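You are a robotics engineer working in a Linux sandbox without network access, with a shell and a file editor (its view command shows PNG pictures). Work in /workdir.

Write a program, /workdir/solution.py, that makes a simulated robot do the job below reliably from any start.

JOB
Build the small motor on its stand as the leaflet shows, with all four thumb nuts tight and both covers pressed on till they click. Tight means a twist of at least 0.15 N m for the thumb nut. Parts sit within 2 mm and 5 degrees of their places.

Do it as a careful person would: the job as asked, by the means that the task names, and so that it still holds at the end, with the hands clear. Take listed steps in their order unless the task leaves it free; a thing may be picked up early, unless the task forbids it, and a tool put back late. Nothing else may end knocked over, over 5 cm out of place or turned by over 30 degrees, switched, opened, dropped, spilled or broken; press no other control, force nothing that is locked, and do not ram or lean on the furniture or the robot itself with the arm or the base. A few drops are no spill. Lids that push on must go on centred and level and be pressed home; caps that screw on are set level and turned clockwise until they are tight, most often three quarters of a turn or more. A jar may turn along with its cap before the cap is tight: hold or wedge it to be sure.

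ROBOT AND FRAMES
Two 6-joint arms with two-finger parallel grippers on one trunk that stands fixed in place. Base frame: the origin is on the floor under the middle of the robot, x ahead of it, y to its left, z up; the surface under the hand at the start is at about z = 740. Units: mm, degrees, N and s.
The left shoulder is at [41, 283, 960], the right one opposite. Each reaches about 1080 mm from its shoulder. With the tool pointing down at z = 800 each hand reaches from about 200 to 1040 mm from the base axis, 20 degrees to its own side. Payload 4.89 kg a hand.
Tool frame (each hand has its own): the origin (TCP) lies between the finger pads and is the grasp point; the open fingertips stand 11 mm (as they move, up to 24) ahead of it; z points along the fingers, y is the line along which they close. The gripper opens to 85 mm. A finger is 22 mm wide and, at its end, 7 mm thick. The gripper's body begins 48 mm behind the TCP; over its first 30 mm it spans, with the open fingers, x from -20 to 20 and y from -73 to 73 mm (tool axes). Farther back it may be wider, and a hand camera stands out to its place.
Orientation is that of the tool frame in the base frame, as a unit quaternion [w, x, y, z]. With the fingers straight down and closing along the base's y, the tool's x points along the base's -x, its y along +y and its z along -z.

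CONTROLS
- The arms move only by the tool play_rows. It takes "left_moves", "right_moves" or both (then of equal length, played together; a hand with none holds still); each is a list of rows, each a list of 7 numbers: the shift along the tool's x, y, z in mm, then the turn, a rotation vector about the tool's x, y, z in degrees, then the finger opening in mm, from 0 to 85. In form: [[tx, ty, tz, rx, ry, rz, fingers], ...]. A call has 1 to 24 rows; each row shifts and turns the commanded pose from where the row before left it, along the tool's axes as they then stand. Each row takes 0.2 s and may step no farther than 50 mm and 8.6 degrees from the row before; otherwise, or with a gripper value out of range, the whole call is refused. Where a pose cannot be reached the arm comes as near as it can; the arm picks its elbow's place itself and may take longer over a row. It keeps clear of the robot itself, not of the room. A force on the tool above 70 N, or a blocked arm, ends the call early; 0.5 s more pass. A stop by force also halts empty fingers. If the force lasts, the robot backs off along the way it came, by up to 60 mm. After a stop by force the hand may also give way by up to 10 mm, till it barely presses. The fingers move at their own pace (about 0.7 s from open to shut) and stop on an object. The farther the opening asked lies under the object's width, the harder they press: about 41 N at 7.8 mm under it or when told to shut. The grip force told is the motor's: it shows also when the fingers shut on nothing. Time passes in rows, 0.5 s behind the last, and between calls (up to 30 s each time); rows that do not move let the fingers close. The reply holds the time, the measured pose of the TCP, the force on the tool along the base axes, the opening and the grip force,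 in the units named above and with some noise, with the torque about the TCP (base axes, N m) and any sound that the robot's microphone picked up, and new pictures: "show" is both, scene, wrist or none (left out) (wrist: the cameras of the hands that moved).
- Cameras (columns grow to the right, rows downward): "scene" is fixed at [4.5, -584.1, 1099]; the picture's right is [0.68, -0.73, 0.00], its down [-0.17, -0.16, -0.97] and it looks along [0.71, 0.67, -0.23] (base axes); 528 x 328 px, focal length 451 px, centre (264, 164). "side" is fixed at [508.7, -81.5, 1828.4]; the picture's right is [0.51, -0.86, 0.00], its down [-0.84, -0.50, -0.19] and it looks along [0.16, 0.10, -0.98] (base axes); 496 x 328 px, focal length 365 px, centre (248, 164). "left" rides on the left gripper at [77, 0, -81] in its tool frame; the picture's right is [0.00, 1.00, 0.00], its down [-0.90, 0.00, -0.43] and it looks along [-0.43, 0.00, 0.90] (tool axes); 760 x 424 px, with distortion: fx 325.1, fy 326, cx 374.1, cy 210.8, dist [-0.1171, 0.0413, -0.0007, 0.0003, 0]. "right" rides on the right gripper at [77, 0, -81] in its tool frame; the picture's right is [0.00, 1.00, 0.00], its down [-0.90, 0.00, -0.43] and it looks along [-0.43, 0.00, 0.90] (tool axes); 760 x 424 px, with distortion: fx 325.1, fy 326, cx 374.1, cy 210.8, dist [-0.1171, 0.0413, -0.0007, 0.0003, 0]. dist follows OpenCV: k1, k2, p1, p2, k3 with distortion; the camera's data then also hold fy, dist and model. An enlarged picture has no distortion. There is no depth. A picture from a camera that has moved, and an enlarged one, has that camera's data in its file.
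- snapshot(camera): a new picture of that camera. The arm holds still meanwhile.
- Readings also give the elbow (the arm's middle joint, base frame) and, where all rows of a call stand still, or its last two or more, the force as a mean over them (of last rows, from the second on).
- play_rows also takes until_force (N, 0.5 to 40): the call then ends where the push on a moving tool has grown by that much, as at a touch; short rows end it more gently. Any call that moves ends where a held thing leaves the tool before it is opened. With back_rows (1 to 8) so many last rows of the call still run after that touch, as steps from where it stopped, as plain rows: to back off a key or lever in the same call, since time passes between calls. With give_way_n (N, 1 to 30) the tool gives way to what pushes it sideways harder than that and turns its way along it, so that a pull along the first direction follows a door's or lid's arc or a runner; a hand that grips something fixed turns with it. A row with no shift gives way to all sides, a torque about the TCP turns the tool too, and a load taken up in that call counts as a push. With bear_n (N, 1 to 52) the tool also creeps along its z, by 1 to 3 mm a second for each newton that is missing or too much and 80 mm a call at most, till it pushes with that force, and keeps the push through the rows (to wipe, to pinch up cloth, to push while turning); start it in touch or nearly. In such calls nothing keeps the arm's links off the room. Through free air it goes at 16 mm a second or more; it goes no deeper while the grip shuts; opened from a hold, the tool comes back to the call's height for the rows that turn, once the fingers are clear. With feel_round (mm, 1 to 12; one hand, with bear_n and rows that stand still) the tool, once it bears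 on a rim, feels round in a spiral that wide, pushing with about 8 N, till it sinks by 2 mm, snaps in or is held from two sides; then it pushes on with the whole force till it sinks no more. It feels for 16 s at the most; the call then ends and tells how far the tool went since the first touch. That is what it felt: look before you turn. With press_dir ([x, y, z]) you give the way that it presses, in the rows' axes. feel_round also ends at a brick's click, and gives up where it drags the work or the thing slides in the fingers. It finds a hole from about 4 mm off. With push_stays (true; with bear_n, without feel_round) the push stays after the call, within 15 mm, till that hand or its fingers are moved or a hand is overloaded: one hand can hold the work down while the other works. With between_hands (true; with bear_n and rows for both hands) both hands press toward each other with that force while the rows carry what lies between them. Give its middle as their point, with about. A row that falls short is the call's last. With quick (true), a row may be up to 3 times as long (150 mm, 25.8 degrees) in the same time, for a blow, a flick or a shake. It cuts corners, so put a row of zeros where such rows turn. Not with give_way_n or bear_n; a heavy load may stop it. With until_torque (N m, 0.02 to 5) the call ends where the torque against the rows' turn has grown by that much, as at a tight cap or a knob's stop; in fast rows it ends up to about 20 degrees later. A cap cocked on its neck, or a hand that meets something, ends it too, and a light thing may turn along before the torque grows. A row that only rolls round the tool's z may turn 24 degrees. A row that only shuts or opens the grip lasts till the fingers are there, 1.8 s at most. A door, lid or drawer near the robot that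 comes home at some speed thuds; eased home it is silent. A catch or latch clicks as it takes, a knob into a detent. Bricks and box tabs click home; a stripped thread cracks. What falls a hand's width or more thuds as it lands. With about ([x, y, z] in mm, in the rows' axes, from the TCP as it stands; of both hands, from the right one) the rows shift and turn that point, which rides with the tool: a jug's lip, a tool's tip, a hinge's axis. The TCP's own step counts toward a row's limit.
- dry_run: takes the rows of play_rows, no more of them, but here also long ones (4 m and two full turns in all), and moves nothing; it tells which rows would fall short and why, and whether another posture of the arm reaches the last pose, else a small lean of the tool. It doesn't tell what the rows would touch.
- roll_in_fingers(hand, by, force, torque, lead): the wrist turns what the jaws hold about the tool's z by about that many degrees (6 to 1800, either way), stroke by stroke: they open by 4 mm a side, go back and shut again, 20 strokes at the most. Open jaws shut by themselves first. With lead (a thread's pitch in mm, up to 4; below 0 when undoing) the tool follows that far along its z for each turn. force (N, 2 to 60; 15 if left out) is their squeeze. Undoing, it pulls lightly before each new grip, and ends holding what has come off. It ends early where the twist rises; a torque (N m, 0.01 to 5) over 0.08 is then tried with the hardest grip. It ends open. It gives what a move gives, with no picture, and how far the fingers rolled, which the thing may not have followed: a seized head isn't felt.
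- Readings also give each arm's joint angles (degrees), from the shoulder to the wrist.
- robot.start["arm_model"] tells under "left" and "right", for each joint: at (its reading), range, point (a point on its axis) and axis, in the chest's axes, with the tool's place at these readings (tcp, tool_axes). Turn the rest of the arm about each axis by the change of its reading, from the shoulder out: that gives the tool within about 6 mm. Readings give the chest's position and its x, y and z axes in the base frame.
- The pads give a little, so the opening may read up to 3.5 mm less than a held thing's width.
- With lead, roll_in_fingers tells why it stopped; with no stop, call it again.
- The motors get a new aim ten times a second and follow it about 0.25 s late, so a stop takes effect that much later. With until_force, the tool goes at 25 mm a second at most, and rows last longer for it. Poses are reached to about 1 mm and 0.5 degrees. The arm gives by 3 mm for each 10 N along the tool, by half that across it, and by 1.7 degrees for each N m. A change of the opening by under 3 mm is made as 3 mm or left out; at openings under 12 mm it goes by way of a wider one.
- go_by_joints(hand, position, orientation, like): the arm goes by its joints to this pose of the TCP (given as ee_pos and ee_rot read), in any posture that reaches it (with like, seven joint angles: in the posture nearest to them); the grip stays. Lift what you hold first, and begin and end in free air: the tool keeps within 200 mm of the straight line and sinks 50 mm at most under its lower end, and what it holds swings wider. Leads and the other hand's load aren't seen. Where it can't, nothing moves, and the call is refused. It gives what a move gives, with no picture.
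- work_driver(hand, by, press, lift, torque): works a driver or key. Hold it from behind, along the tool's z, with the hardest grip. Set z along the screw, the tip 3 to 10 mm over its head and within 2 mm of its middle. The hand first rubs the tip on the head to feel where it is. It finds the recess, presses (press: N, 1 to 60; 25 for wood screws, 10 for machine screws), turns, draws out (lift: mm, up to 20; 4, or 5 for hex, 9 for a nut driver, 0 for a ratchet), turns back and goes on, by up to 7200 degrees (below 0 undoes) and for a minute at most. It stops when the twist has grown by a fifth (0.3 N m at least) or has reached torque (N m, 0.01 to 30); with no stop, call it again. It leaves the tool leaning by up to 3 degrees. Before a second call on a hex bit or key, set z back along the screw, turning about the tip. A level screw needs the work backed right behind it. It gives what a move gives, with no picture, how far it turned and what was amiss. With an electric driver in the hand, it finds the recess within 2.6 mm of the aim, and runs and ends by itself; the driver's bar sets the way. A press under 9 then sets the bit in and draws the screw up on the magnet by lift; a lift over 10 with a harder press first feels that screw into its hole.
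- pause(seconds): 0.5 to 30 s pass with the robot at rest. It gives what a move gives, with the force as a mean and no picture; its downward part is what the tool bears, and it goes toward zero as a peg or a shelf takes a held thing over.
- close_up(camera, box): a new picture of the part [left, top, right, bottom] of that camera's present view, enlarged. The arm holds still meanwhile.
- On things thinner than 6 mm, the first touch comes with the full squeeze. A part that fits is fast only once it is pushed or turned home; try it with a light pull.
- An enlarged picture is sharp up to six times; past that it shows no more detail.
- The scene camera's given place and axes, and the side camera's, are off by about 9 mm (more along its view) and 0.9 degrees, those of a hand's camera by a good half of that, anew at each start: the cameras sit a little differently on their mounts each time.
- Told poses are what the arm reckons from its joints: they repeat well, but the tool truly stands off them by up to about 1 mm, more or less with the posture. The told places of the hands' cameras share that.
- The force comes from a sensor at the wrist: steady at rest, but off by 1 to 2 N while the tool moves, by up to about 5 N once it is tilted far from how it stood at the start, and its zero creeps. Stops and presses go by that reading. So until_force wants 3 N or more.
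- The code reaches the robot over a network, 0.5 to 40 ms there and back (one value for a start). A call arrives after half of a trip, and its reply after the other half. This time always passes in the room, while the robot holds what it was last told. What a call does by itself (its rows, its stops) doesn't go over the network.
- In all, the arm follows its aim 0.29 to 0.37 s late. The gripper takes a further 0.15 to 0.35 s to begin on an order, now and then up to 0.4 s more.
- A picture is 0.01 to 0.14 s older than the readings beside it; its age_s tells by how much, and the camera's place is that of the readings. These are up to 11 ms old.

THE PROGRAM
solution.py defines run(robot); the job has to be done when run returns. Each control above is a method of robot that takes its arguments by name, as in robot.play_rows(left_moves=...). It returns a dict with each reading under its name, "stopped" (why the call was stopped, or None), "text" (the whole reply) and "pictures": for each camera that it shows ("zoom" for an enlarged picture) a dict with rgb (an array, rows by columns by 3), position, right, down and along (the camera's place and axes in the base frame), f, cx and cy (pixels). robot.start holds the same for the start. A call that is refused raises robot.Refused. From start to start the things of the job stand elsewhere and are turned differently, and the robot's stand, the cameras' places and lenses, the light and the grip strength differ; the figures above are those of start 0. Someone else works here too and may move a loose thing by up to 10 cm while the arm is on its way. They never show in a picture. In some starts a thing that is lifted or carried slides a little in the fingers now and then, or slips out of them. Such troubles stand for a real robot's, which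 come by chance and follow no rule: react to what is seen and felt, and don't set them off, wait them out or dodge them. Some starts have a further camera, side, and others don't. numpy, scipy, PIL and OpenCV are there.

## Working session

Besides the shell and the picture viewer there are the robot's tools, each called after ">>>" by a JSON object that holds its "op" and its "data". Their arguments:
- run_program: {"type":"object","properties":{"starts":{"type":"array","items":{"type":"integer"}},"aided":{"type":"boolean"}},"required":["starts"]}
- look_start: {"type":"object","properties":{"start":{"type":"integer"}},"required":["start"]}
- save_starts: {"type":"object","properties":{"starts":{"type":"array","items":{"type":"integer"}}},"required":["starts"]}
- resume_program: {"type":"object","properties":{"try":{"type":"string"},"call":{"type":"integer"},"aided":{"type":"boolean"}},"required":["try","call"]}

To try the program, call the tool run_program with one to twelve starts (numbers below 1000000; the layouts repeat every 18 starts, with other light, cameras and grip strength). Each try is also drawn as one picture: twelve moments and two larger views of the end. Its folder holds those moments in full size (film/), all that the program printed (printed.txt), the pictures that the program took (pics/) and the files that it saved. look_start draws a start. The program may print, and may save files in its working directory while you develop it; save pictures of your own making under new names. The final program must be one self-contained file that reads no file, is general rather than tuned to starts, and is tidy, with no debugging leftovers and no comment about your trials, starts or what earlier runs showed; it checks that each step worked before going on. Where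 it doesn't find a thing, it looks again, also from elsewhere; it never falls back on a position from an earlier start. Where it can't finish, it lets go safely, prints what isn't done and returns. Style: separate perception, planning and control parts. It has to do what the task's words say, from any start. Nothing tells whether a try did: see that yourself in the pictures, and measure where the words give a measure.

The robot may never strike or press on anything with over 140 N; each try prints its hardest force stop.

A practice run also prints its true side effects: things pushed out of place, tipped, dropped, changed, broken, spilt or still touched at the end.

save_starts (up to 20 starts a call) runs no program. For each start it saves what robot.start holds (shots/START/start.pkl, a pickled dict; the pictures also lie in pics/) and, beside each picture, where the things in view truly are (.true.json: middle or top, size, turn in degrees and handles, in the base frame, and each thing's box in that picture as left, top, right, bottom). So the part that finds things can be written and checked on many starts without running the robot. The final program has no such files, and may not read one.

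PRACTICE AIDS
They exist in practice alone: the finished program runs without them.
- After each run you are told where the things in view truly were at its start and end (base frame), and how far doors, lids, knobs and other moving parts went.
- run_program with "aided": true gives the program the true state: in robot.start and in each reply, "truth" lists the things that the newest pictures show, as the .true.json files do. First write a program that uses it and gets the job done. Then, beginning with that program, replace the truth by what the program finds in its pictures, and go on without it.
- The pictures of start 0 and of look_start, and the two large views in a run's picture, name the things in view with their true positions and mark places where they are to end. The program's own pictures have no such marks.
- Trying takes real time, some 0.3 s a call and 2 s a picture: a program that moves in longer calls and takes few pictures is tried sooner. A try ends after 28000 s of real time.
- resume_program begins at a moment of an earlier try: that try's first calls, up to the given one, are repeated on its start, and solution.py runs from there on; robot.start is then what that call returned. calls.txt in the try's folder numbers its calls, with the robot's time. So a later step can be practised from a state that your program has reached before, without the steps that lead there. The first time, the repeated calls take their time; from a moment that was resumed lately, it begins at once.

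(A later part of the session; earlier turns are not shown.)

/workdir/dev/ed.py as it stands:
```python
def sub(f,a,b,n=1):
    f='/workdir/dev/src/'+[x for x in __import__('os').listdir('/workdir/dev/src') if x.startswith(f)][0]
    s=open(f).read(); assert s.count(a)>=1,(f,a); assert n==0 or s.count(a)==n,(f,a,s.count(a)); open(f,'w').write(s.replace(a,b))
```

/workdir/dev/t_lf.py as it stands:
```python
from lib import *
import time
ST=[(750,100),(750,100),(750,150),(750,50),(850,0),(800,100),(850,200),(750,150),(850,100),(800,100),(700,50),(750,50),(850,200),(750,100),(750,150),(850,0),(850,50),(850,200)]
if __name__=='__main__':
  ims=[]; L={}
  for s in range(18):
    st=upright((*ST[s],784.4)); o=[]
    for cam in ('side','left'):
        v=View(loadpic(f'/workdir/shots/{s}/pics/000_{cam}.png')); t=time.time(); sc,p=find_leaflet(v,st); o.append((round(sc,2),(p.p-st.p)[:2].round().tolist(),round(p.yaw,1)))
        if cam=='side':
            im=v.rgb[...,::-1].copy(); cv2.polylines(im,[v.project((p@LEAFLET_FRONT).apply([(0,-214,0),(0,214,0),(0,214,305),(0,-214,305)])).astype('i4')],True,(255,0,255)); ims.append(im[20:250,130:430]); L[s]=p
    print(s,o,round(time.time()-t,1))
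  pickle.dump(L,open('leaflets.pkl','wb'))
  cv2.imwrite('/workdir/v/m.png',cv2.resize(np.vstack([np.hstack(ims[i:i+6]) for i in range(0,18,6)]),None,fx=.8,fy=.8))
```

```bash
cd /workdir; cat dev/src/60_job.py
```

```text
# =================================================================================================
# The job
# =================================================================================================

class Bench:
    """What is known of the things on the bench."""

    def __init__(self):
        self.stand = self.leaflet = self.post = None
        self.loose = []
        self.fitted = []  # the seats that have their parts

    def motor(self, stand, without=None):
        return [(STAND, stand)] + [(seat.kind.shape, seat.pose(stand)) for seat in self.fitted if seat is not without]

    def fixtures(self, without=None):
        things = self.motor(self.stand, without)
        if self.leaflet:
            things += [(LEAFLET_SHEET, self.leaflet @ LEAFLET_FRONT), (LEAFLET_FLOOR, self.leaflet)]
        return things + ([(POST.shape, self.post)] if self.post else [])

    def obstacles(self, without=None):
        return self.fixtures(without) + [(part.kind.shape, part.pose) for part in self.loose if part is not without]

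    def wanted(self, kind):
        return kind.count - sum(seat.kind is kind for seat in self.fitted)

    def likeliest(self, kind):
        """The loose parts of a kind, no more of them than there can be."""
        return sorted((part for part in self.loose if part.kind is kind), key=lambda p: -p.score)[:self.wanted(kind)]

    def missing(self):
        return [kind for kind in KINDS if len(self.likeliest(kind)) < self.wanted(kind)]

    def update(self, view):
        """Takes in what a wide picture shows."""
        view = among(view, self.fixtures())
        colours = colour_map(view)
        self.loose = [part for part in self.loose if not has_gone(view, colours, part)]
        for seen in detect(view, [kind for kind in KINDS if self.wanted(kind)] + [POST] * (self.post is None)):
            known = [p for p in self.loose if np.linalg.norm((p.pose.p - seen.pose.p)[:2]) < 6 + p.kind.radius / 2]
            if seen.kind is POST:
                self.post = seen.pose
            elif known and known[0].kind is seen.kind:
                known[0].pose, known[0].score = seen.pose, max(seen.score, known[0].score)
            elif not known or seen.score > known[0].score:
                self.loose = [p for p in self.loose if p not in known] + [seen]


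LOOKOUTS = [(-30, 140, 35), (-30, -140, -35), (-30, -420, 35), (-30, 420, -35), (-220, -150, 0), (-220, 150, 0),
            (130, -280, -35), (130, 280, 35), (-220, -440, -35), (-220, 440, 35), (130, -520, 0), (130, 520, 0),
            (-20, 200, -80), (-20, -200, 80), (-100, 0, 0)]  # x and y from the stand, and the hand's yaw
NUDGES = [(0, 0), (0, 0), (0.8, 0), (-0.8, 0), (0, 0.8), (0, -0.8)]  # aims tried in turn for a part that catches
NUT_SEATS = [seat for seat in SEATS if seat.kind is NUT]
NUT_TRAVEL = 4.75  # from the start of its thread to where a nut bears
ROUNDS = [(0.12, 12.5), (0.25, 5.0)]  # the nuts are tightened crosswise: N m, and degrees a row


class Builder:
    def __init__(self, robot):
        self.arms = {side: Arm(robot, side) for side in SIDES}
        self.arm = self.arms["left"]  # the one at work
        self.bench = Bench()

    # ---- getting about

    def park(self, arm):
        home = Pose((560, 640 * SIDES[arm.side], 1000), hand_down())
        if np.linalg.norm(arm.tool.p - home.p) > 30:
            arm.rise()
            arm.move(home, rest=0)

    def travel(self, side, target, opening=None):
        """Sets an empty hand to work at a pose at a safe height, with the other one out of the way."""
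        for other in self.arms.values():
            if other.side != side:
                self.park(other)
        self.arm = self.arms[side]
        self.arm.rise()
        self.arm.opening = self.arm.opening if opening is None else opening
        self.arm.move(target)
        return self.arm

    def hover(self, side, tool, opening):
        return self.travel(side, tool.raised(max(HOVER_Z - tool.p[2], 15)), opening)

    def look_from(self, side, spot, height, yaw=0.0):
        """Brings a hand as near to this place as it may go."""
        place, shoulder = vec(*spot[:2], height), vec(60, 420 * SIDES[side], height)
        for back, lean in itertools.product(range(0, 600, 20), (0.0, 8.0)):
            tool = Pose(place + back * unit(shoulder - place), hand_down(yaw, lean))
            if reaches(side, tool, 10) and clearance(side, tool, 85, self.bench.fixtures()) > 20:
                return self.travel(side, tool, 85.0)
        raise Trouble("there is no place to look from")

    def sides(self):
        """The hand at work first."""
        return sorted(SIDES, key=lambda side: side != self.arm.side)

    # ---- getting to know the bench

    def find_stand(self):
        bench, found = self.bench, [find_stand(arm.view(arm.lens)) for arm in self.arms.values()]
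        for spot in [(720, 100), (800, -50), (800, 250), (600, 100)]:
            if max(score for score, _ in found) < 0.85:
                arm = self.travel("left", Pose((*spot, 1060), hand_down(0, 8)))
                found.append(find_stand(arm.snapshot()))
        score, bench.stand = max(found, key=lambda f: f[0])
        note("stand", score, bench.stand)
        if score < 0.7:
            raise Stuck("the stand isn't to be seen")

    def calibrate(self, arm):
        """Finds how the camera truly sits on the hand, from its own pads and the stand; and so the stand."""
        pads, views, guess = [], [], self.bench.stand
        for opening in (85.0, 12.0):
            if abs(arm.width - opening) > 1:
                arm.set_opening(opening, rest=2)
            view = arm.close_up((190, 205, 570, 417))
            view.screens = []
            pads.append((view, pad_shape(arm.width)))
        arm.mount = fit_mount(pads)
        for yaw in (30 * SIDES[arm.side], -30 * SIDES[arm.side]):
            self.look_from(arm.side, guess.p + (10, 0, 0), 950, yaw)
            if not views:
                guess = locate_stand(arm.look_at(guess.apply(MOTOR_BOUNDS), 40), guess)
            views.append(arm.look_at(guess.apply(MOTOR_BOUNDS), 8))
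        arm.mount, arm.stand, support = fit_mount_and_stand(pads, views, arm.mount, guess)
        note("joint", arm.side, arm.mount, support, arm.stand)
        return support

    def get_ready(self):
        """Finds the stand, the cameras' true places, the leaflet and the loose parts."""
        bench, views = self.bench, []
        self.find_stand()
        for side, dy in (("right", -270), ("left", 290)):
            own = [self.look_from(side, bench.stand.p + (dx, dy, 0), 1060).overview() for dx in (-130, 70)]
            if not any(self.calibrate(self.arm) > 0.6 for _ in range(3)):
                raise Stuck("the stand isn't seen clearly")
            for view in own:
                view.pose = view.told @ self.arm.mount
            bench.stand, views = self.arm.stand, views + own
        views.append(self.look_from("left", bench.stand.p + (70, 0, 0), 1060).overview())
        score, bench.leaflet = find_leaflet(self.arm.snapshot(), bench.stand)
        note("leaflet", score, bench.stand.local(bench.leaflet.p), bench.leaflet.yaw)
        views.append(self.look_from("left", bench.stand.p + (-130, 0, 0), 1060).overview())
        for view in reversed(views):
            bench.update(view)
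        self.search([(bench.stand.p + (x, y, 0), yaw) for x, y, yaw in LOOKOUTS[:8]])
        note("post", bench.post, "parts", [(p.kind, p.pose.p[:2].round(), p.score) for p in bench.loose])

    def look_round(self, spot, yaw=0.0):
        aside = spot[1] - self.bench.stand.p[1]
        side = self.arm.side if abs(aside) < 160 else "left" if aside > 0 else "right"
        self.bench.update(self.look_from(side, spot, 1030, yaw).overview())
        note("looked", spot[:2], "missing", self.bench.missing(), "near", [(p.kind, p.pose.p[:2].round(), p.score) for p in self.bench.loose if np.linalg.norm((p.pose.p - spot)[:2]) < 150])

    def search(self, lookouts):
        """Looks from one place after another till every part is accounted for."""
        for spot, yaw in lookouts:
            if self.bench.missing():
                self.look_round(spot, yaw)

    def search_near(self, spot, count):
        lookouts = [(self.bench.stand.p + (x, y, 0), yaw) for x, y, yaw in LOOKOUTS]
        self.search(sorted(lookouts, key=lambda lookout: np.linalg.norm((lookout[0] - spot)[:2]))[:count])

    # ---- close looks

    def see_motor(self, otherwise):
        """The stand's frame as the front end shield now lies in it, seen from where the hand is."""
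        arm = self.arm
        view = arm.look_at(arm.stand.apply(MOTOR_BOUNDS), 8)
        if arm.load:
            view = among(view, [(arm.load.kind.shape, view.tool @ arm.load.grip.held)])
        fit = fit_motor(view, self.bench.fitted, arm.stand, (1, 1, 0.5, 0, 0, 0.3))
        note(" motor", fit.values, fit.support, fit.count)
        return fit.pose if fit.count > 100 and fit.support > 0.5 else otherwise

    def see_load(self, thorough=False):
        """Finds the held part's pose in the fingers anew; returns whether it has slid or swung there."""
        arm, load = self.arm, self.arm.load
        view = arm.look_at(hull(load.kind, arm.tool @ load.gripped), 10)
        spread = (0.5, 0.3, 0.3, 0.3, 0.3, 1.0 * bool(load.kind.period))
        fit = fit_in_hand(view, load.kind, load.gripped, load.grip.pivot, spread)
        note(" load", fit.values, fit.support, fit.count)
        load.grip.held = fit.pose
        if thorough or fit.support < 0.8 * load.support or np.linalg.norm(fit.values[:3]) > 0.8:
            wide = search_in_hand(view, load.kind, load.gripped, load.grip.pivot)
            note(" load, wide", load.gripped.inverse() @ wide.pose, wide.support, wide.count)
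            if wide.support > fit.support + 0.08:
                load.grip.held, load.gripped, load.support = wide.pose, wide.pose, wide.support
                return True
        return False

    def see_seated(self, seat):
        """How far above its place a part stands on the motor; None if it isn't seen there."""
        stand = self.see_motor(self.arm.stand)
        place = seat.pose(stand)
        view = among(self.arm.look_at(hull(seat.kind, place), 12), self.bench.motor(stand, without=seat))
        fit = fit_seated(view, seat.kind, place, seat.entry)
        note(" seated", fit.pose.p - place.p, fit.values[5], fit.support, fit.count)
        return fit.pose.p[2] - place.p[2] if fit.support > 0.3 else None

    # ---- taking a part and putting it down

    def choose(self, seat):
        """The plan for the handiest part, and whether it only brings that part nearer."""
        bench = self.bench
        if not bench.likeliest(seat.kind):
            self.search_near(self.arm.tool.p, len(LOOKOUTS))
        parts = bench.likeliest(seat.kind)
        plans = [plan_fitting(part, seat, bench.stand, bench.obstacles(part)) for part in parts]
        best = min(filter(None, plans), key=lambda plan: plan.cost, default=None)
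        for part in parts if best is None or best.cost > 45 else ():
            relay = plan_relay(part, seat, bench.stand, bench.obstacles(part))
            if relay and (best is None or relay.cost < best.cost):
                return relay, True
        if not parts:
            raise Stuck(f"the {seat.kind.name} isn't to be found")
        if best is None:
            bench.loose.remove(parts[0])
            self.look_round(parts[0].pose.p)
            raise Trouble("no hand can take it")
        return best, False

    def pick(self, plan):
        grip, kind, bench = plan.grip, plan.part.kind, self.bench
        note("plan", kind, grip.side, "lean", grip.lean, "width", grip.width, grip.tool(plan.source), grip.tool(plan.goal), plan.cost)
        arm = self.hover(grip.side, grip.tool(plan.source).raised(grip.depth + 6), grip.opening)
        bench.loose.remove(plan.part)
        pose = Pose((*plan.source.p[:2], arm.stand.p[2] - STAND_HEIGHT), plan.source.R)
        for margin, reach, least in ((30, 5.0, 0.4), (12, 2.0, 0.3)):
            fit = fit_on_bench([among(arm.look_at(hull(kind, pose), margin), bench.obstacles())], kind, pose, reach)
            note(" on bench", fit.pose, fit.support, fit.count)
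            if fit.support < least:
                raise Trouble("it isn't where it was")
            pose, over = fit.pose, grip.tool(fit.pose).raised(grip.depth + 6)
            if arm.above(over) > 3:
                arm.descend(over, max(75 - kind.height, 20))
        if grip.opening - grip.width < 6:
            arm.settle(over)
        arm.move(grip.tool(pose), step=5, rest=0, until_force=6)
        arm.set_opening(0)
        note(" shut", arm.width, arm.force, arm.tool.p - grip.tool(pose).p)
        if abs(arm.width - grip.width) > 3.5:
            arm.set_opening(grip.opening)
            raise Trouble("the fingers missed it")
        held = arm.tool.inverse() @ pose
        held.p[1] = 0
        view = arm.look_at(hull(kind, arm.tool @ held), 10)
        fit = fit_in_hand(view, kind, held, grip.pivot, (1, 0.3, 0.4, 0, 0, 1.5 * bool(kind.period)))
        note(" gripped", fit.values, fit.support, fit.count)
        grip.held = fit.pose
        arm.load = Load(kind, grip, pose, fit.pose, fit.support)

    def carry(self, goal):
        """Lifts the load over all that stands about and brings it above the goal."""
        arm, grip = self.arm, self.arm.load.grip
        arm.move(*[grip.tool(lifted(pose)) for pose in (arm.tool @ grip.held, goal)], step=30)
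        return self.see_load()

    def let_go(self):
        self.arm.set_opening(self.arm.width + 8)
        self.arm.rise()

    def set_down(self, goal):
        """Stands the load on the bench."""
        arm, load = self.arm, self.arm.load
        goal = Pose((*goal.p[:2], arm.stand.p[2] - STAND_HEIGHT), goal.R)
        self.carry(goal)
        tool = load.grip.tool(goal)
        arm.descend(tool.raised(6), 70)
        arm.lower(12, 1.5, 4)
        note(" set down", arm.tool.p - tool.p)
        if arm.above(tool) > 4:
            raise Trouble("something was in the way")
        self.bench.loose.append(Part(load.kind, upright((*goal.p[:2], TABLE_Z), goal.yaw), 1.0))
        self.let_go()

    def put_away(self):
        """Frees the hand: the rotor goes back into its rest, any other part to a free place on the bench."""
        arm, load, bench = self.arm, self.arm.load, self.bench
        spots = [] if load.kind is ROTOR else free_spots(load.kind, arm.tool.p, bench.stand, bench.obstacles())
        for spot in spots + [load.source]:
            stance = best_stance(load.grip, spot, ANY_YAW, bench.obstacles(), load.grip.opening)
            if arm.load and (stance or spot is load.source):
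                with contextlib.suppress(Trouble):
                    self.set_down(stance[1] if stance else spot)

    # ---- fitting a part

    def put_in(self, seat, yaw):
        """Brings the load to its seat and feels it home."""
        arm, grip, stand = self.arm, self.arm.load.grip, self.arm.stand
        slid = self.carry(seat.pose(stand, yaw))
        for attempt, nudge in enumerate(NUDGES):
            if slid and stance_cost(grip, seat.pose(self.bench.stand, yaw).raised(seat.rest), self.bench.obstacles(),
                                    min(grip.width + 8, 85), least=0.5) is None:
                raise Trouble("it has slid in the fingers")
            if attempt == 0:
                stand = self.see_motor(stand)
            arm.descend(grip.tool(seat.pose(stand, yaw)).raised(seat.entry + 10), 25)
            slid = self.see_load(thorough=attempt > 0)
            stand = self.see_motor(stand)
            tool = grip.tool(seat.pose(stand, yaw)).shifted((*nudge, 0))
            checkpoint(self, "over " + seat.kind.name)
            arm.move(tool.raised(seat.entry + 2.5), step=6, rest=0, until_force=6)
            arm.settle(tool.raised(seat.entry + 2.5))
            note(" above", arm.tool.p - tool.p, arm.force)
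            if arm.slide_home(tool, seat, feel_round=seat.firm and attempt > 0):
                return
            arm.shift(UP * (seat.entry + 10 - arm.above(tool)), 8)
        raise Trouble("it doesn't go home")

    def place(self, seat):
        while True:
            plan, relay = self.choose(seat)
            self.pick(plan)
            if not relay:
                break
            self.set_down(plan.goal)
        self.put_in(seat, plan.goal.yaw - seat.pose(self.bench.stand).yaw)
        self.bench.fitted.append(seat)
        self.let_go()
        self.see_seated(seat)

    def press_on(self, seat, limit):
        """Presses on a part's top with shut fingers; returns how far above its place it went."""
        bench = self.bench
        plan = plan_press(seat.pose(bench.stand).raised(seat.kind.height), self.sides(), bench.obstacles(seat))
        if plan is None:
            raise Trouble("no hand can press on it")
        grip, top = plan
        arm = self.hover(grip.side, grip.tool(top).raised(8), 0.0)
        tool = grip.tool(top.shifted(self.see_motor(arm.stand).p - bench.stand.p))
        arm.descend(tool.raised(seat.rest + 6), 15)
        height = arm.press(limit).p[2] - tool.p[2]
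        note(" pressed to", height)
        arm.rise()
        return height

    def press_lid(self):
        """One finger presses the lid on while the other holds the loose end shield down."""
        plan = plan_lid_press(self.bench.stand, self.sides())
        if plan is None:
            raise Trouble("no hand can press on it")
        side, yaw, lean = plan
        stand = self.arms[side].stand
        tool = lid_press_pose(stand, yaw, lean)
        arm = self.hover(side, tool, 85.0)
        note(" shield", fit_motor(arm.look_at(stand.apply(MOTOR_BOUNDS), 8), self.bench.fitted, stand, (3, 1, 2, 1, 4, 1)))
        arm.descend(tool.raised(10), 15)
        note(" pressed to", arm.press(66, stand.apply(0.66 * LID_POINT + 0.34 * RIM_POINT)).p - tool.p)
        arm.rise()
        note(" shield", fit_motor(arm.look_at(stand.apply(MOTOR_BOUNDS), 8), self.bench.fitted, stand, (3, 1, 2, 1, 4, 1)))

    def snap_on(self, seat):
        snaps = sum(arm.snaps for arm in self.arms.values())
        self.press_lid() if seat.kind is LID else self.press_on(seat, 55)
        height = self.see_seated(seat)
        if sum(arm.snaps for arm in self.arms.values()) == snaps and (height is None or height > 0.8):
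            raise Trouble("it didn't click")

    def over_nut(self, seat):
        """Brings open fingers round a nut, at the beginning of their swing."""
        bench = self.bench
        stroke = plan_stroke(seat.pose(bench.stand).p, self.sides(), bench.obstacles(seat))
        if stroke is None:
            raise Trouble("no hand can turn it")
        note(" stroke", stroke.grip.side, stroke.grip.lean, stroke.first, stroke.last)
        grip, stand = stroke.grip, self.arms[stroke.grip.side].stand
        arm = self.hover(grip.side, grip.tool(upright(seat.pose(stand).p, stroke.first)).raised(12), grip.width + 9)
        place = seat.pose(self.see_motor(stand))
        tool = grip.tool(upright(place.p, stroke.first))
        arm.descend(tool, 14)
        arm.settle(tool, 0.3, 8)
        return stroke, place

    def run_down(self, seat):
        """Turns a nut down till it nearly bears; one that bore alone would tip the end shield."""
        (stroke, place), gap = self.over_nut(seat), NUT_TRAVEL
        for _ in range(3):
            bears = self.arm.screw(stroke, 360 * (gap - 0.5) / PITCH, 24.0, 0.12)
            seen = nut_gap(self.arm.look_at(hull(NUT, place.raised(1)), 8), place)
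            if bears or seen is None or seen < 1.0:
                break
            gap = min(seen, NUT_TRAVEL)
        self.arm.rise()
        if seen is not None and seen > 1.8:
            raise Trouble("it doesn't run down its thread")

    def tighten(self, seat, twist, step):
        stroke, place = self.over_nut(seat)
        tight = self.arm.screw(stroke, 1000.0, step, twist)
        nut_gap(self.arm.look_at(hull(NUT, place), 8), place)
        self.arm.rise()
        if not tight:
            raise Trouble("it doesn't get tight")

    def secure(self, seat):
        """Does what a part needs once it lies in its place."""
        if seat.kind in (LID, COVER):
            self.snap_on(seat)
        elif seat.kind is NUT:
            self.run_down(seat)
        elif seat.kind is BEARING and not seat.firm and self.press_on(seat, 15) > 2:
            raise Trouble("it sticks")

    # ---- the whole job

    def recover(self):
        """After a trouble: frees the hand and looks at how things now stand."""
        arm, spot = self.arm, self.arm.tool.p
        if arm.load:
            self.put_away()
        else:
            arm.rise()
            self.look_round(spot)
            self.search_near(spot, 4)

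    def persist(self, tries, step, seat, *details):
        """Does a step, and again after a trouble."""
        for left in reversed(range(tries)):
            try:
                if self.arm.load:
                    raise Trouble("the hand isn't free")
                return step(seat, *details)
            except Trouble as trouble:
                note("TROUBLE", seat.kind, trouble)
                checkpoint(self, "trouble")
                with contextlib.suppress(Trouble):
                    self.recover()
                if not left:
                    raise Stuck(f"{seat.kind.name}: {trouble}") from trouble

    def fit(self, seat):
        self.persist(7, self.place, seat)
        self.persist(3, self.secure, seat)
        if seat is NUT_SEATS[-1]:
            checkpoint(self, "nuts down")
            for (twist, step), nut in itertools.product(ROUNDS, NUT_SEATS):
                self.persist(2, self.tighten, nut, twist, step)
        checkpoint(self, "done " + seat.kind.name)

    def build(self):
        self.get_ready()
        checkpoint(self, "ready")
        for seat in SEATS:
            self.fit(seat)


def run(robot):
    builder = Builder(robot)
    try:
        builder.build()
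        print("The motor is built.")
    except (Stuck, Trouble, robot.Refused) as trouble:
        left = [seat.kind.name for seat in SEATS if seat not in builder.bench.fitted]
        print(f"Stopped: {trouble}. Not fitted: {', '.join(left) or 'none'}.")
    for arm in builder.arms.values():
        with contextlib.suppress(Trouble, robot.Refused):
            builder.park(arm)
```

```bash
cd /workdir; cat dev/ed.py; echo ------; cat dev/build.py; echo ------; cat dev/t_res.py; echo ------; cat dev/x7.py; echo -----; cat dev/x6.py; echo ----; cat dev/lib.py
```

```text
def sub(f,a,b,n=1):
    f='/workdir/dev/src/'+[x for x in __import__('os').listdir('/workdir/dev/src') if x.startswith(f)][0]
    s=open(f).read(); assert s.count(a)>=1,(f,a); assert n==0 or s.count(a)==n,(f,a,s.count(a)); open(f,'w').write(s.replace(a,b))
------
"""build.py [-final] [-ck FILE] tails...   lines holding only a note(...) call are dropped in the final build"""
import glob,sys,re,base64,ast
a=sys.argv[1:]
s=''.join(open(f).read() for f in sorted(glob.glob('/workdir/dev/src/*.py')))
if a[:1]==['-final']:
    drop=set()
    for n in ast.walk(ast.parse(s)):
        if isinstance(n,ast.Expr) and isinstance(n.value,ast.Call) and getattr(n.value.func,'id','') in('note','checkpoint'):
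            drop|=set(range(n.lineno,n.end_lineno+1))
    s=''.join(l for k,l in enumerate(s.splitlines(True),1) if k not in drop)
else:
    ck=None
    if a[:1]==['-ck']: ck=open(glob.glob(a[1])[0],'rb').read(); a=a[2:]
    s+='\nCK=%r\n'%(ck and base64.b64encode(ck))
    for t in ['dbg']+a: s+='\n'+open(f'/workdir/dev/{t}.py').read()
open('/workdir/solution.py','w').write(s); compile(s,'s','exec')
------
from t_lie import *
R=pickle.load(open('lies2.pkl','rb'))
def seat_flat(k,pose):
    if k in EITHER_WAY_UP and pose.tilt>90: pose=look_alikes(k,pose)[1]
    return pose.raised(740-k.lowest(pose))
def job(i):
    D=DS[i]; b=ck(D['run'],D['close'][0]); k=D['kind']; t=time.time()
    b.bench.loose=[p for p in b.bench.loose if p.kind in KINDS]
    part=Part(k,seat_flat(k,R[i].pose)); o=f"{i} {k.name.split()[-1]} t{part.pose.tilt:.0f} @{part.pose.p[:2].round()}"
    if part.pose.tilt<8: return None
    for n in range(4):
        q=plan_rescue(part,b.bench.stand,b.bench.obstacles())
        if q is None: o+=' NONE'; break
        g=q.grip; L2=np.degrees(np.arcsin((turn(z=-hand_yaw(g.tool(q.goal).R))@g.tool(q.goal).R[:,2])[0]))
        o+=f" | {g.side[0]} w{g.width:.0f} d{g.depth/2:.1f} p{g.play:.0f} L{g.lean:.0f}>{L2:.0f} t{q.goal.tilt:.0f} drop{k.lowest(q.goal)-740:.1f} c{q.cost:.0f}"
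        if q.goal.tilt<40: break
        part=Part(k,seat_flat(k,q.goal))
    return o+f' {time.time()-t:.0f}s'
from multiprocessing import Pool
for o in Pool(2).imap(job,sorted([i for i in range(len(DS)) if i not in BAD],key=lambda i:DS[i]['kind'].name)):
    if o: print(o,flush=True)
------
def look_about(b,middle,size):
    side='left' if middle[1]>b.bench.stand.p[1]-60 else 'right'
    n=[]
    for bearings in ((0,25,-25),(120,95,70,45),(-120,-95,-70,-45)):
        tool=plan_view(side,middle,bearings,b.bench.obstacles())
        if tool:
            b.travel(side,tool,85.0).look_at(middle+size*np.vstack([np.eye(3),-np.eye(3)]),10); n.append(_CALLS[0])
    return n
def main(b):
    b.get_ready(); bench=b.bench
    rng=np.random.default_rng(int(bench.stand.p[0]*1000)%100000)
    order=[ROTOR,LID,COVER,BLOCK,CAPACITOR,WHEEL,SLEEVE,NUT,SLEEVE,BEARING,NUT,SHIELD,STATOR]
    for kind in order:
        try:
            plans=[]
            for part in bench.likeliest(kind):
                for spot in free_spots(kind,vec(bench.stand.p[0]-60,part.pose.p[1],TABLE_Z),bench.stand,bench.obstacles(part),3):
                    if spot.p[0]>600: plans.append(plan_carry(part,spot,ANY_YAW[1::2],bench.obstacles(part),leans=LEANS[:5]))
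                if any(plans): break
            plan=min(filter(None,plans),key=lambda p:p.cost,default=None)
            if not plan: continue
            b.pick(plan); arm=b.arm; grip=plan.grip
            at=plan.goal.p
            try:
                high=grip.tool(lifted(plan.goal,rng.uniform(800,900) if kind not in(STATOR,SHIELD,ROTOR) else 790))
                arm.move(grip.tool(lifted(arm.tool@grip.held)),grip.tool(lifted(plan.goal)),step=30)
                lean=rng.uniform(35,55)*(-1 if rng.random()<.5 and at[0]<720 else .8); yaw=rng.uniform(-70,70)
                for k in range(5):
                    t=Pose(high.p,hand_down(yaw,lean))
                    if reaches(arm.side,t) and clearance(arm.side,t,85,bench.obstacles())>15: arm.move(t.raised(max(HOVER_Z-t.p[2],0)),t); break
                    yaw=rng.uniform(-70,70); lean=abs(lean)*.8
                arm.set_opening(85,rest=3)
            except Trouble as e: note('TROUBLE',e); at=arm.tool.p
            arm.rise()
            for dx,dy,yaw in ((0,0,0),(0,170,30),(0,-170,-30),(-130,0,0)):
                v=b.look_from(arm.side,at+(dx,dy,0),1030,yaw).overview(); n0=_CALLS[0]
                bench.loose=[p for p in bench.loose if not p.kind.count or not has_gone(among(v,bench.fixtures()),colour_map(among(v,bench.fixtures())),p)]
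                S=strays(v,bench.obstacles(),[kind])
                if S: break
            if not S: note('NOT FOUND',kind); continue
            m=min(S,key=lambda p:np.linalg.norm((p-at)[:2]))
            checkpoint(b,'data')
            n=look_about(b,m,0.9*kind.bulk)
            note('DATA',kind.name,'|',n0,'|',*n,'|',*m)
            r=max(kind.bulk*.75,75 if kind is ROTOR else 0)
            bench.loose.append(Part(Kind('blob',0,Shape([],[Tube(r,0,kind.bulk)]),kind.bulk,r,[],(),0),upright((*m[:2],TABLE_Z))))
        except Trouble as e:
            note('TROUBLE',kind,e); b.arm.set_opening(min(b.arm.width+10,85)); b.arm.rise()
-----
def main(b):
    # all steps but the screwing; parts that fail are skipped where the rest can go on
    Builder.run_down=lambda s,seat: None
    ROUNDS.clear()
    if b.bench.stand is None: b.get_ready(); checkpoint(b,'ready')
    out=[]
    for seat in SEATS:
        if seat in b.bench.fitted: continue
        try: b.fit(seat)
        except Stuck as e:
            note('STUCK',e); out.append(str(e))
            if seat.kind in (BEARING,STATOR,ROTOR,SHIELD): break
            if seat not in b.bench.fitted: b.bench.fitted.append(seat)
    print(out)
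    for a in b.arms.values(): b.park(a)
----
import glob,pickle,sys,os,json
sys.path.insert(0,'/workdir/dev')
from mont import mont
for f in sorted(glob.glob('/workdir/dev/src/*.py')): exec(compile(open(f).read(),f,'exec'))
np.set_printoptions(precision=2,suppress=True,linewidth=170)
def note(*a): pass
def checkpoint(*a): pass
def rundir(r): return sorted(glob.glob(f'/workdir/runs/{r}*'))[0]
def pic(r,n):
    d=pickle.load(open(f'{rundir(r)}/p{n:04d}.cam','rb')); d['rgb']=cv2.imread(f'{rundir(r)}/p{n:04d}.png')[...,::-1].copy(); return d
def loadpic(path):
    d=json.load(open(path[:-4]+'.json')); d={k:(np.array(v) if isinstance(v,list) else v) for k,v in d.items()}
    d['rgb']=cv2.imread(path)[...,::-1].copy(); return d
def draw(view,items,crop=None,zoom=1,gain=1):
    im=np.clip(view.rgb[...,::-1]*float(gain),0,255).astype('u1')
    im=cv2.resize(im,None,fx=zoom,fy=zoom,interpolation=cv2.INTER_CUBIC); allp=[]
    for shape,pose in items:
        P,N=edges_in_view(view,shape,pose); px=(view.project(pose.apply(P))+.5)*zoom-.5; allp.append(px)
        for u in px: cv2.circle(im,(int(u[0]*16),int(u[1]*16)),12,(255,0,255),-1,cv2.LINE_AA,4)
    if crop and len(np.vstack(allp)):
        a=np.vstack(allp); lo=np.maximum(a.min(0)-crop,0).astype(int); hi=(a.max(0)+crop).astype(int); im=im[lo[1]:hi[1],lo[0]:hi[0]]
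    return im
def heat(views,poses,fn,A,B,blur=0.12,occl=None):
    """score of edges fn(a,b) over a grid; returns array"""
    H=np.zeros((len(B),len(A)))
    for v,pose in zip(views,poses):
        sg=max(blur*v.scale(pose.p),1.0); im=v.tones(sg)
        for j,b in enumerate(B):
            S=np.stack([fn(a,b) for a in A])
            px=v.project(pose.apply(S[...,:3])); t=unit(v.project(pose.apply(S[...,:3]+.1*S[...,3:]))-px); n=t[...,::-1]*(1,-1)
            g=np.linalg.norm(read_pixels(im,px+n*sg*.7)-read_pixels(im,px-n*sg*.7),axis=-1)*v.shows(px)
            H[j]+=(g/(g+.4)).sum(1)/np.maximum(v.shows(px).sum(1),1)
    return H/len(views)
def peaks(H,A,B,n=12):
    m=(H==ndimage.maximum_filter(H,5)); j,i=np.nonzero(m); o=np.argsort(-H[j,i])[:n]
    return ' '.join(f'({A[i[k]]:.2f},{B[j[k]]:.2f}):{H[j[k],i[k]]:.2f}' for k in o)
_a=np.radians(np.arange(0,360,4.))
def circ(r,z): return np.column_stack([r*np.cos(_a),r*np.sin(_a),z+0*_a,-np.sin(_a),np.cos(_a),0*_a])
def sq(h,z,c=10,hy=None):
    t=np.linspace(-1,1,24); o=[]; hy=hy or h
    for s in(-1,1):
        o.append(np.column_stack([t*(h-c),0*t+s*hy,0*t+z,0*t+1,0*t,0*t])); o.append(np.column_stack([0*t+s*h,t*(hy-c),0*t+z,0*t,0*t+1,0*t]))
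    return np.vstack(o)
PAL=np.array([(60,110,60),(0,0,0),(200,200,200),(0,200,255),(0,0,255),(255,60,0),(0,255,0),(120,60,120)],'u1')
def hand_screen(v,w): return (Shape([],hand_solids(w)[:8]),v.told@CAMERA_MOUNT.inverse())
import re
def mounts(r):
    o={}
    for l in open(f'{rundir(r)}/log.txt'):
        m=re.search(r'joint (\w+) <\[(.*?)\] r\[(.*?)\]> \S+ <\[(.*?)\] r\[(.*?)\]>',l)
        if m:
            v=[np.array(g.split(),float) for g in m.groups()[1:]]; o[m[1]]=(Pose(v[0],turn(*v[1])),Pose(v[2],turn(*v[3])))
    return o
def vw(r,n,mount,w=85):
    v=View(pic(r,n),mount); v.tool=v.told@CAMERA_MOUNT.inverse(); v.screens=[(Shape([],hand_solids(w)[:8]),v.tool)]; return v
import io,zlib
class _U(pickle.Unpickler):
    def persistent_load(self,k): return None if k[0]=='robot' else np.zeros(k[1],'u1') if k[0]=='img' else {**{('k',k.name):k for k in KINDS+[POST]},**{('s',i):s for i,s in enumerate(SEATS)}}[k]
    def find_class(self,m,n): return globals()[n] if n in globals() and not m.startswith('numpy') else super().find_class(m,n)
def ck(r,n=None):
    fs=sorted(glob.glob(f'{rundir(r)}/ck_*.pkl')); f=[f for f in fs if n is None or int(f[-8:-4])<=n][-1]
    return _U(io.BytesIO(zlib.decompress(open(f,'rb').read()))).load()[1]
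def calls(r):
    o={}
    for l in open(f'{rundir(r)}/replies.txt'):
        m=re.match(r'\[(\d+)\] (\w+) (.*)',l)
        if m: o[int(m[1])]=(m[2],m[3])
    return o
def bview(r,n,b,w=85):
    side=re.search(r'camera=(\w+)',calls(r)[n][1])[1]; return vw(r,n,b.arms[side].mount,w)
def grid(ims,cols,path='v/m.png',h=None):
    if h: ims=[cv2.resize(i,None,fx=h/i.shape[0],fy=h/i.shape[0],interpolation=cv2.INTER_AREA) for i in ims]
    H=max(i.shape[0] for i in ims); W=max(i.shape[1] for i in ims); rows=-(-len(ims)//cols); o=np.zeros((rows*H,cols*W,3),'u1')
    for k,i in enumerate(ims): o[k//cols*H:k//cols*H+i.shape[0],k%cols*W:k%cols*W+i.shape[1]]=i
    cv2.imwrite('/workdir/'+path,o)
def label(im,t,y=14):
    cv2.putText(im,t,(2,y),0,.5,(0,0,0),3); cv2.putText(im,t,(2,y),0,.5,(0,255,255)); return im
```

```bash
cd /workdir; cat dev/fd.py; echo -----; cat dev/t_plan.py; echo ----; cat dev/t_lie.py; ls dev
```

```text
from lib import *
NAME={k.name:k for k in KINDS}
def datasets():
    out=[]
    for d in sorted(glob.glob('/workdir/runs/021_start*'),key=lambda s:int(s.split('start')[1])):
        r=os.path.basename(d)
        for l in open(d+'/log.txt'):
            m=re.match(r'\[\d+\] DATA (.*?) \| (\d+) \| (.*?)\| (.*)',l)
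            if m: out.append(dict(run=r,kind=NAME[m[1]],over=int(m[2]),close=[int(x) for x in m[3].split()],middle=np.array(m[4].split(),float)))
    return out
_rd=rundir
def rundir(r): return f'/workdir/runs/{r}' if os.path.isdir(f'/workdir/runs/{r}') else _rd(r)
import lib; lib.rundir=rundir
def truth(D):
    best=None
    for n in D['close']+[D['over']]:
        for t in pickle.load(open(f"{rundir(D['run'])}/p{n:04d}.cam",'rb'))['truth'] or []:
            yield t
TN={'terminal block':'terminal block','capacitor':'run capacitor','terminal box lid':'terminal box lid','bearing':'ball bearing','stator':'finned stator','rotor':'motor rotor','rear end shield':'rear end shield','spacer sleeve':'spacer sleeve','thumb nut':'thumb nut','encoder wheel':'encoder wheel','encoder cover':'encoder cover'}
def near(D):
    T=[t for t in truth(D) if t['name']==TN[D['kind'].name] and 'centre' in t]
    return min(T,key=lambda t:np.linalg.norm(np.array(t['centre'])-D['middle']),default=None)
def views(D):
    b=ck(D['run'],D['over']); return b,[bview(D['run'],n,b) for n in D['close']]
def rect(view,pose,hx,hy,s=8):
    X,Y=np.meshgrid(np.arange(-hx,hx,1/s),np.arange(hy,-hy,-1/s))
    px=view.project(pose.apply(np.stack([X,Y,0*X],-1))).astype('f4')
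    return cv2.remap(view.rgb[...,::-1].copy(),px,None,cv2.INTER_CUBIC)
def ticks(im,hx,hy,s,step=10):
    for x in np.arange(-(hx//step)*step,hx,step):
        cv2.line(im,(int((x+hx)*s),0),(int((x+hx)*s),8),(0,255,255)); cv2.putText(im,str(int(x)),(int((x+hx)*s)-8,20),0,.33,(0,255,255))
        for y in np.arange(-(hy//step)*step,hy,step): cv2.circle(im,(int((x+hx)*s),int((hy-y)*s)),1,(255,0,255),-1)
    for y in np.arange(-(hy//step)*step,hy,step): cv2.putText(im,str(int(y)),(0,int((hy-y)*s)+4),0,.33,(0,255,255))
    return im
-----
from lib import *
import time
from t_lf import ST
NAMES={'ball bearing':BEARING,'finned stator':STATOR,'motor rotor':ROTOR,'rear end shield':SHIELD,'spacer sleeve':SLEEVE,'encoder wheel':WHEEL,'run capacitor':CAPACITOR,'terminal block':BLOCK,'thumb nut':NUT,'encoder cover':COVER,'terminal box lid':LID}
def layout(s):
    b=Bench(); b.stand=upright((*ST[s],784.4)); b.leaflet=pickle.load(open('/workdir/dev/leaflets.pkl','rb'))[s]; b.post=upright((ST[s][0]+70,ST[s][1]+190,740))
    for f in glob.glob(f'/workdir/shots/{s}/pics/*.true.json'):
        for t in json.load(open(f))['things']:
            p=upright((*t['centre'][:2],740),t['yaw'])
            if not any(np.linalg.norm(q.pose.p-p.p)<5 for q in b.loose): b.loose.append(Part(NAMES[t['name']],p,1))
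    v=View(loadpic(f'/workdir/shots/{s}/pics/000_side.png')); v.screens=b.obstacles()[:3]
    c=colour_map(v)
    for k in (LID,COVER):
        if not any(p.kind is k for p in b.loose):
            best=(0,None)
            for sd in seeds(v,c,k.patches,740,30):
                if min(np.linalg.norm((q.p-sd)[:2]) for _,q in b.obstacles())>45:
                    best=max(best,match_patches(v,c,k.patches,k.shape,upright(sd),10,2,np.arange(0,k.period or 1,10.)),key=lambda t:t[0])
            if best[0]: b.loose.append(Part(k,best[1],best[0]))
    return b
if __name__=='__main__':
  for s in map(int,sys.argv[1:]):
    b=layout(s); o=[]; t0=time.process_time()
    for seat in SEATS:
        parts=[p for p in b.loose if p.kind is seat.kind]
        plans=[q for q in (plan_fitting(p,seat,b.stand,b.obstacles(p)) for p in parts) if q]
        q=min(plans,key=lambda q:q.cost,default=None); n=seat.kind.name.split()[-1][:4]
        if not parts: o.append(n+'?')
        elif q is None or q.grip.lean>14:
            r=plan_relay(q.part if q else parts[0],seat,b.stand,b.obstacles(q.part if q else parts[0]))
            o.append(f"{n}:{q and (q.grip.side[0]+str(int(q.grip.lean))+'/'+str(int(q.cost)))}>RELAY{r and (r.grip.side[0]+str(int(r.grip.lean))+'/'+str(int(r.cost)))}"); b.loose.remove(q.part if q else parts[0])
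        else:
            b.loose.remove(q.part)
            if q.grip.lean or q.cost>25: o.append(f"{n}:{q.grip.side[0]}{int(q.grip.lean)}/{int(q.cost)}")
        if seat.kind is NUT:
            k=plan_stroke(seat.pose(b.stand).p,list(SIDES),b.obstacles()); o.append(f"[{k and (k.grip.side[0]+str(int(k.grip.lean))+':'+str(int(k.first-k.last)))}]")
        if seat.kind is COVER or seat is SEATS[3]:
            k=plan_press(seat.pose(b.stand).raised(seat.kind.height),list(SIDES),b.obstacles()); o.append(f"P{k and k[0].side[0]+str(int(k[0].lean))}")
        b.fitted.append(seat)
        if seat.kind is LID: o.append(str(plan_lid_press(b.stand,list(SIDES))))
    print(s,ST[s],' '.join(o),'t',round(time.process_time()-t0),flush=True)
----
from fd import *
import time
DS=datasets()
BAD={3,14,49,60,71,18,41,84,5,6,8,26,39,40,75,117}
def setup(i):
    D=DS[i]; b,V=views(D)
    obs=[(p.kind.shape,p.pose) for p in b.bench.loose if p.kind.count]+b.bench.fixtures()
    return D,b,[among(v,obs) for v in V]
def job(i):
    D,b,V=setup(i); t=time.time(); f=fit_fallen(V,D['kind'],D['middle']); k=D['kind']
    sh=[np.isin(colour_map(v)[silhouette(v,k,f.pose)],k.patches[0][1]).mean() for v in V]
    return i,f,marks_match(V,k,f.pose),np.mean(sh),time.time()-t
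if __name__=='__main__':
    from multiprocessing import Pool
    names=sys.argv[1].split(',')
    I=sorted([i for i,D in enumerate(DS) if any(n in D['kind'].name for n in names)],key=lambda i:DS[i]['kind'].name)
    try: R=pickle.load(open('lies2.pkl','rb'))
    except Exception: R={}
    last=None
    for i,f,m,sh,t in Pool(2).imap(job,I):
        R[i]=f; D=DS[i]; T=near(D); k=D['kind']
        if k is not last: print('\n'+k.name,f'{t:.0f}s'); last=k
        e=T and np.linalg.norm(f.pose.apply(k.middle)-T['centre'])
        print(f" [{i}{'BAD' if i in BAD else ''} {T['tilt'] if T else '?'}>{f.pose.tilt:.0f} e{e or 0:.0f} s{f.support:.2f} m{m:.2f} c{sh:.2f} z{k.lowest(f.pose)-740:.1f}]",end='')
    pickle.dump(R,open('lies2.pkl','wb'))
base.py
build.py
cal0.py
cal1.py
cal2.py
cal_left.pkl
dbg.py
dbg0.py
dims.py
dims2.py
ed.py
fd.py
fingers.pkl
leaflets.pkl
lib.py
lies.pkl
lies2.pkl
map_013_start2.pkl
map_016_start1.pkl
map_016_start10.pkl
map_016_start13.pkl
map_016_start3.pkl
map_016_start5.pkl
mont.py
old
pm.py
src
stands.py
t_cap.py
t_col.py
t_det.py
t_ik.py
t_l2.py
t_l3.py
t_lf.py
t_lie.py
t_mod.py
t_mod2.py
t_mod3.py
t_nut.py
t_p2.py
t_plan.py
t_post.py
t_res.py
t_show.py
t_st2.py
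t_st3.py
t_stray.py
t_sv.py
t_sv2.py
t_sv3.py
t_v.py
truth.py
x1.py
x2.py
x3.py
x4.py
x5.py
x6.py
x7.py
```

```bash
cd /workdir/dev; cat dbg.py; python - <<'E'
from ed import sub
sub('45',"[(left / 8, angle - np.sign(angle) * left)] * (0 < left < abs(angle))","([(left / 8, angle - np.sign(angle) * left)] if 0 < left < abs(angle) else [])")
E
export OMP_NUM_THREADS=1 OPENBLAS_NUM_THREADS=1; timeout 560 python t_res.py
```

```text
import pickle, io, base64, time, zlib, traceback
np.set_printoptions(precision=2,suppress=True,linewidth=200)
_LOG=[]; _CALLS=[0]; _T0=time.time(); _REC=[]; _B=[None]
def _fmt(x):
    if isinstance(x,Pose): return f"<{x.p} r{turn_vector(x.R) if x.R[2,2]>0 else turn_vector(x.R@hand_down().T)}>"
    if isinstance(x,(float,np.floating)): return f"{x:.2f}"
    if isinstance(x,(list,tuple)): return '('+' '.join(map(_fmt,x))+')'
    if isinstance(x,Kind): return x.name
    return str(x)
def note(*a):
    with open('log.txt','a') as f: f.write(f"[{_CALLS[0]}] "+' '.join(map(_fmt,a))+'\n')
def _named(): return {**{('k',k.name):k for k in KINDS+[POST]},**{('s',i):s for i,s in enumerate(SEATS)}}
class _P(pickle.Pickler):
    def persistent_id(self,o):
        if isinstance(o,_Robot): return ('robot',)
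        if isinstance(o,(Kind,Seat)):
            for k,v in _named().items():
                if v is o: return k
        if isinstance(o,np.ndarray) and o.size>100000: return ('img',o.shape)
class _U(pickle.Unpickler):
    def persistent_load(self,k): return self.robot if k[0]=='robot' else np.zeros(k[1],'u1') if k[0]=='img' else _named()[k]
    def find_class(self,m,n): return globals()[n] if n in globals() and not m.startswith('numpy') else super().find_class(m,n)
def checkpoint(b,name):
    import sys,types
    m=sys.modules.get(Pose.__module__)
    if m is None or getattr(m,'Pose',None) is not Pose:
        m=types.ModuleType(Pose.__module__); m.__dict__.update(globals()); sys.modules[Pose.__module__]=m
    f=io.BytesIO(); _P(f).dump((_CALLS[0],b)); open(f'ck_{_CALLS[0]:04d}.pkl','wb').write(zlib.compress(f.getvalue()))
    note('CHECKPOINT',name,'real',time.time()-_T0,'cpu',time.process_time())
class _Robot:
    def __init__(s,r): s._r=r; s.start=r.start; s.Refused=r.Refused
    def __getattr__(s,n):
        f=getattr(s._r,n)
        def call(**k):
            t0=time.time(); r=f(**k); _CALLS[0]+=1
            with open('replies.txt','a') as o:
                o.write(f"[{_CALLS[0]}] {n} real={time.time()-t0:.1f} "+' '.join(f"{a}={(str(len(v))+'x'+str(np.round(np.sum(v,0)[:6],2))+str(v[-1][6])) if a.endswith('moves') else v}" for a,v in k.items())+'\n'+'\n'.join('    '+l for l in r.get('text','').splitlines() if not any(w in l for w in('joint angles','elbow','chest')))+'\n')
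            for c,p in (r.get('pictures') or {}).items():
                cv2.imwrite(f'p{_CALLS[0]:04d}.png',p['rgb'][...,::-1]); _REC.append(0)
                pickle.dump({**{a:b for a,b in p.items() if a!='rgb'},'truth':r.get('truth')},open(f'p{_CALLS[0]:04d}.cam','wb'))
            return r
        return call
def run(robot):
    r=_Robot(robot)
    if CK:
        u=_U(io.BytesIO(zlib.decompress(base64.b64decode(CK)))); u.robot=r; _CALLS[0],b=u.load()
    else: b=Builder(r)
    try: main(b)
    except Exception: note(traceback.format_exc()); print(traceback.format_exc()[-1500:])
    note('END real',time.time()-_T0,'cpu',time.process_time())
def main(b): b.build()
90 capacitor t90 @[ 616. -175.] | r w26 d3.5 p14 L-40>34 t16 drop0.0 c5 0s
2 cover t163 @[ 871. -172.] | r w47 d10.0 p14 L30>-44 t90 drop0.0 c2 | r w47 d10.0 p14 L42>-48 t0 drop0.0 c3 0s
12 cover t180 @[ 731. -196.] | r w47 d10.0 p14 L42>-48 t90 drop0.0 c3 | r w47 d10.0 p14 L42>-48 t0 drop0.0 c2 0s
23 cover t179 @[ 672. -276.] | r w47 d10.0 p14 L-48>42 t90 drop0.0 c2 | r w47 d10.0 p14 L-48>42 t0 drop0.0 c2 0s
47 cover t156 @[ 752. -120.] | r w47 d10.0 p14 L-30>36 t90 drop0.0 c1 | r w47 d10.0 p14 L-30>36 t24 drop0.0 c3 0s
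59 cover t179 @[ 628. -147.] | r w47 d10.0 p14 L-48>41 t90 drop0.0 c2 | r w47 d10.0 p14 L-48>42 t0 drop0.0 c2 0s
70 cover t179 @[639.  89.] | r w47 d10.0 p14 L42>-48 t90 drop0.0 c7 | r w47 d10.0 p14 L42>-48 t0 drop0.0 c2 0s
79 cover t179 @[ 792. -240.] | r w47 d10.0 p14 L42>-47 t90 drop0.0 c3 | r w47 d10.0 p14 L42>-48 t0 drop0.0 c2 0s
88 cover t180 @[779. -59.] | r w47 d10.0 p14 L-48>42 t90 drop0.0 c3 | r w47 d10.0 p14 L10>-56 t24 drop0.0 c5 0s
101 cover t160 @[ 751. -154.] | r w47 d10.0 p14 L30>-40 t90 drop0.0 c1 | r w47 d10.0 p14 L42>-48 t0 drop0.0 c2 0s
112 cover t166 @[ 748. -182.] | r w47 d6.0 p14 L-40>37 t90 drop0.0 c3 | r w47 d10.0 p14 L-48>42 t0 drop0.0 c2 0s
38 wheel t124 @[ 572. -233.] | r w34 d6.0 p14 L-56>38 t30 drop3.7 c12 0s
0 rotor t92 @[585. 411.] | l w40 d10.0 p14 L42>-50 t0 drop0.0 c3 0s
11 rotor t91 @[653. 472.] | l w40 d10.0 p14 L42>-49 t0 drop0.0 c2 0s
22 rotor t91 @[679. 288.] | l w40 d10.0 p14 L42>-49 t0 drop0.0 c3 0s
33 rotor t90 @[624. 368.] | l w40 d10.0 p14 L42>-48 t0 drop0.0 c3 0s
45 rotor t89 @[687. 442.] | l w40 d6.0 p7 L-48>-48 t89 drop0.0 c13 | l w40 d10.0 p14 L42>-47 t0 drop0.0 c2 0s
57 rotor t90 @[741. 280.] NONE 0s
68 rotor t90 @[681. 345.] | l w40 d10.0 p14 L-20>-20 t90 drop0.0 c2 | r w40 d10.0 p14 L42>-48 t0 drop0.0 c4 0s
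78 rotor t91 @[716. 318.] | l w40 d10.0 p14 L42>-49 t0 drop0.0 c3 0s
87 rotor t90 @[646. 226.] | l w40 d10.0 p14 L42>-48 t0 drop0.0 c3 0s
99 rotor t89 @[668. 372.] NONE 0s
110 rotor t90 @[840. 328.] | l w40 d10.0 p14 L42>-48 t0 drop0.0 c3 0s
122 rotor t90 @[724. 470.] | l w40 d10.0 p14 L42>-48 t0 drop0.0 c3 0s
15 sleeve t89 @[ 697. -251.] | r w13 d1.5 p14 L42>-26 t21 drop0.1 c7 0s
28 sleeve t89 @[769. -74.] | r w13 d1.5 p14 L42>-28 t21 drop0.6 c7 0s
53 sleeve t90 @[624.  27.] | r w13 d1.5 p14 L42>-27 t21 drop0.4 c7 0s
62 sleeve t90 @[628. -10.] | r w13 d1.5 p14 L-48>21 t21 drop0.0 c7 0s
73 sleeve t90 @[ 648. -130.] | r w13 d1.5 p14 L-48>21 t21 drop0.0 c7 0s
81 sleeve t90 @[ 709. -171.] | r w13 d1.5 p14 L-48>21 t21 drop0.0 c7 0s
104 sleeve t89 @[694. -76.] | r w13 d1.5 p14 L-40>28 t21 drop0.5 c6 0s
128 sleeve t90 @[ 611. -160.] | l w13 d1.5 p14 L-48>21 t21 drop0.0 c7 0s
36 block t90 @[657.  66.] NONE 0s
80 block t90 @[681. 208.] | l w20 d3.5 p14 L-40>34 t16 drop0.0 c6 0s
89 block t89 @[649. 430.] | l w18 d3.5 p14 L-40>33 t16 drop0.0 c5 0s
1 lid t91 @[687. 348.] | l w59 d6.0 p14 L42>-49 t0 drop0.8 c6 0s
34 lid t90 @[838. -64.] | r w26 d10.0 p14 L0>0 t90 drop0.0 c-2 | r w59 d6.0 p14 L-48>42 t0 drop0.4 c5 0s
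46 lid t180 @[739. 259.] | l w59 d6.0 p14 L-56>34 t90 drop0.6 c7 | l w59 d6.0 p14 L-48>42 t0 drop0.4 c4 0s
69 lid t90 @[723. 578.] | l w59 d6.0 p14 L30>-39 t21 drop0.0 c4 0s
111 lid t180 @[848. 435.] | l w29 d6.0 p14 L-48>42 t90 drop0.0 c4 | l w29 d10.0 p14 L-30>39 t21 drop0.0 c3 0s
123 lid t89 @[801. 528.] | l w59 d6.0 p7 L20>-48 t21 drop0.0 c12 0s
55 nut t90 @[ 724. -253.] | r w21 d3.5 p14 L-40>21 t29 drop0.0 c6 0s
```

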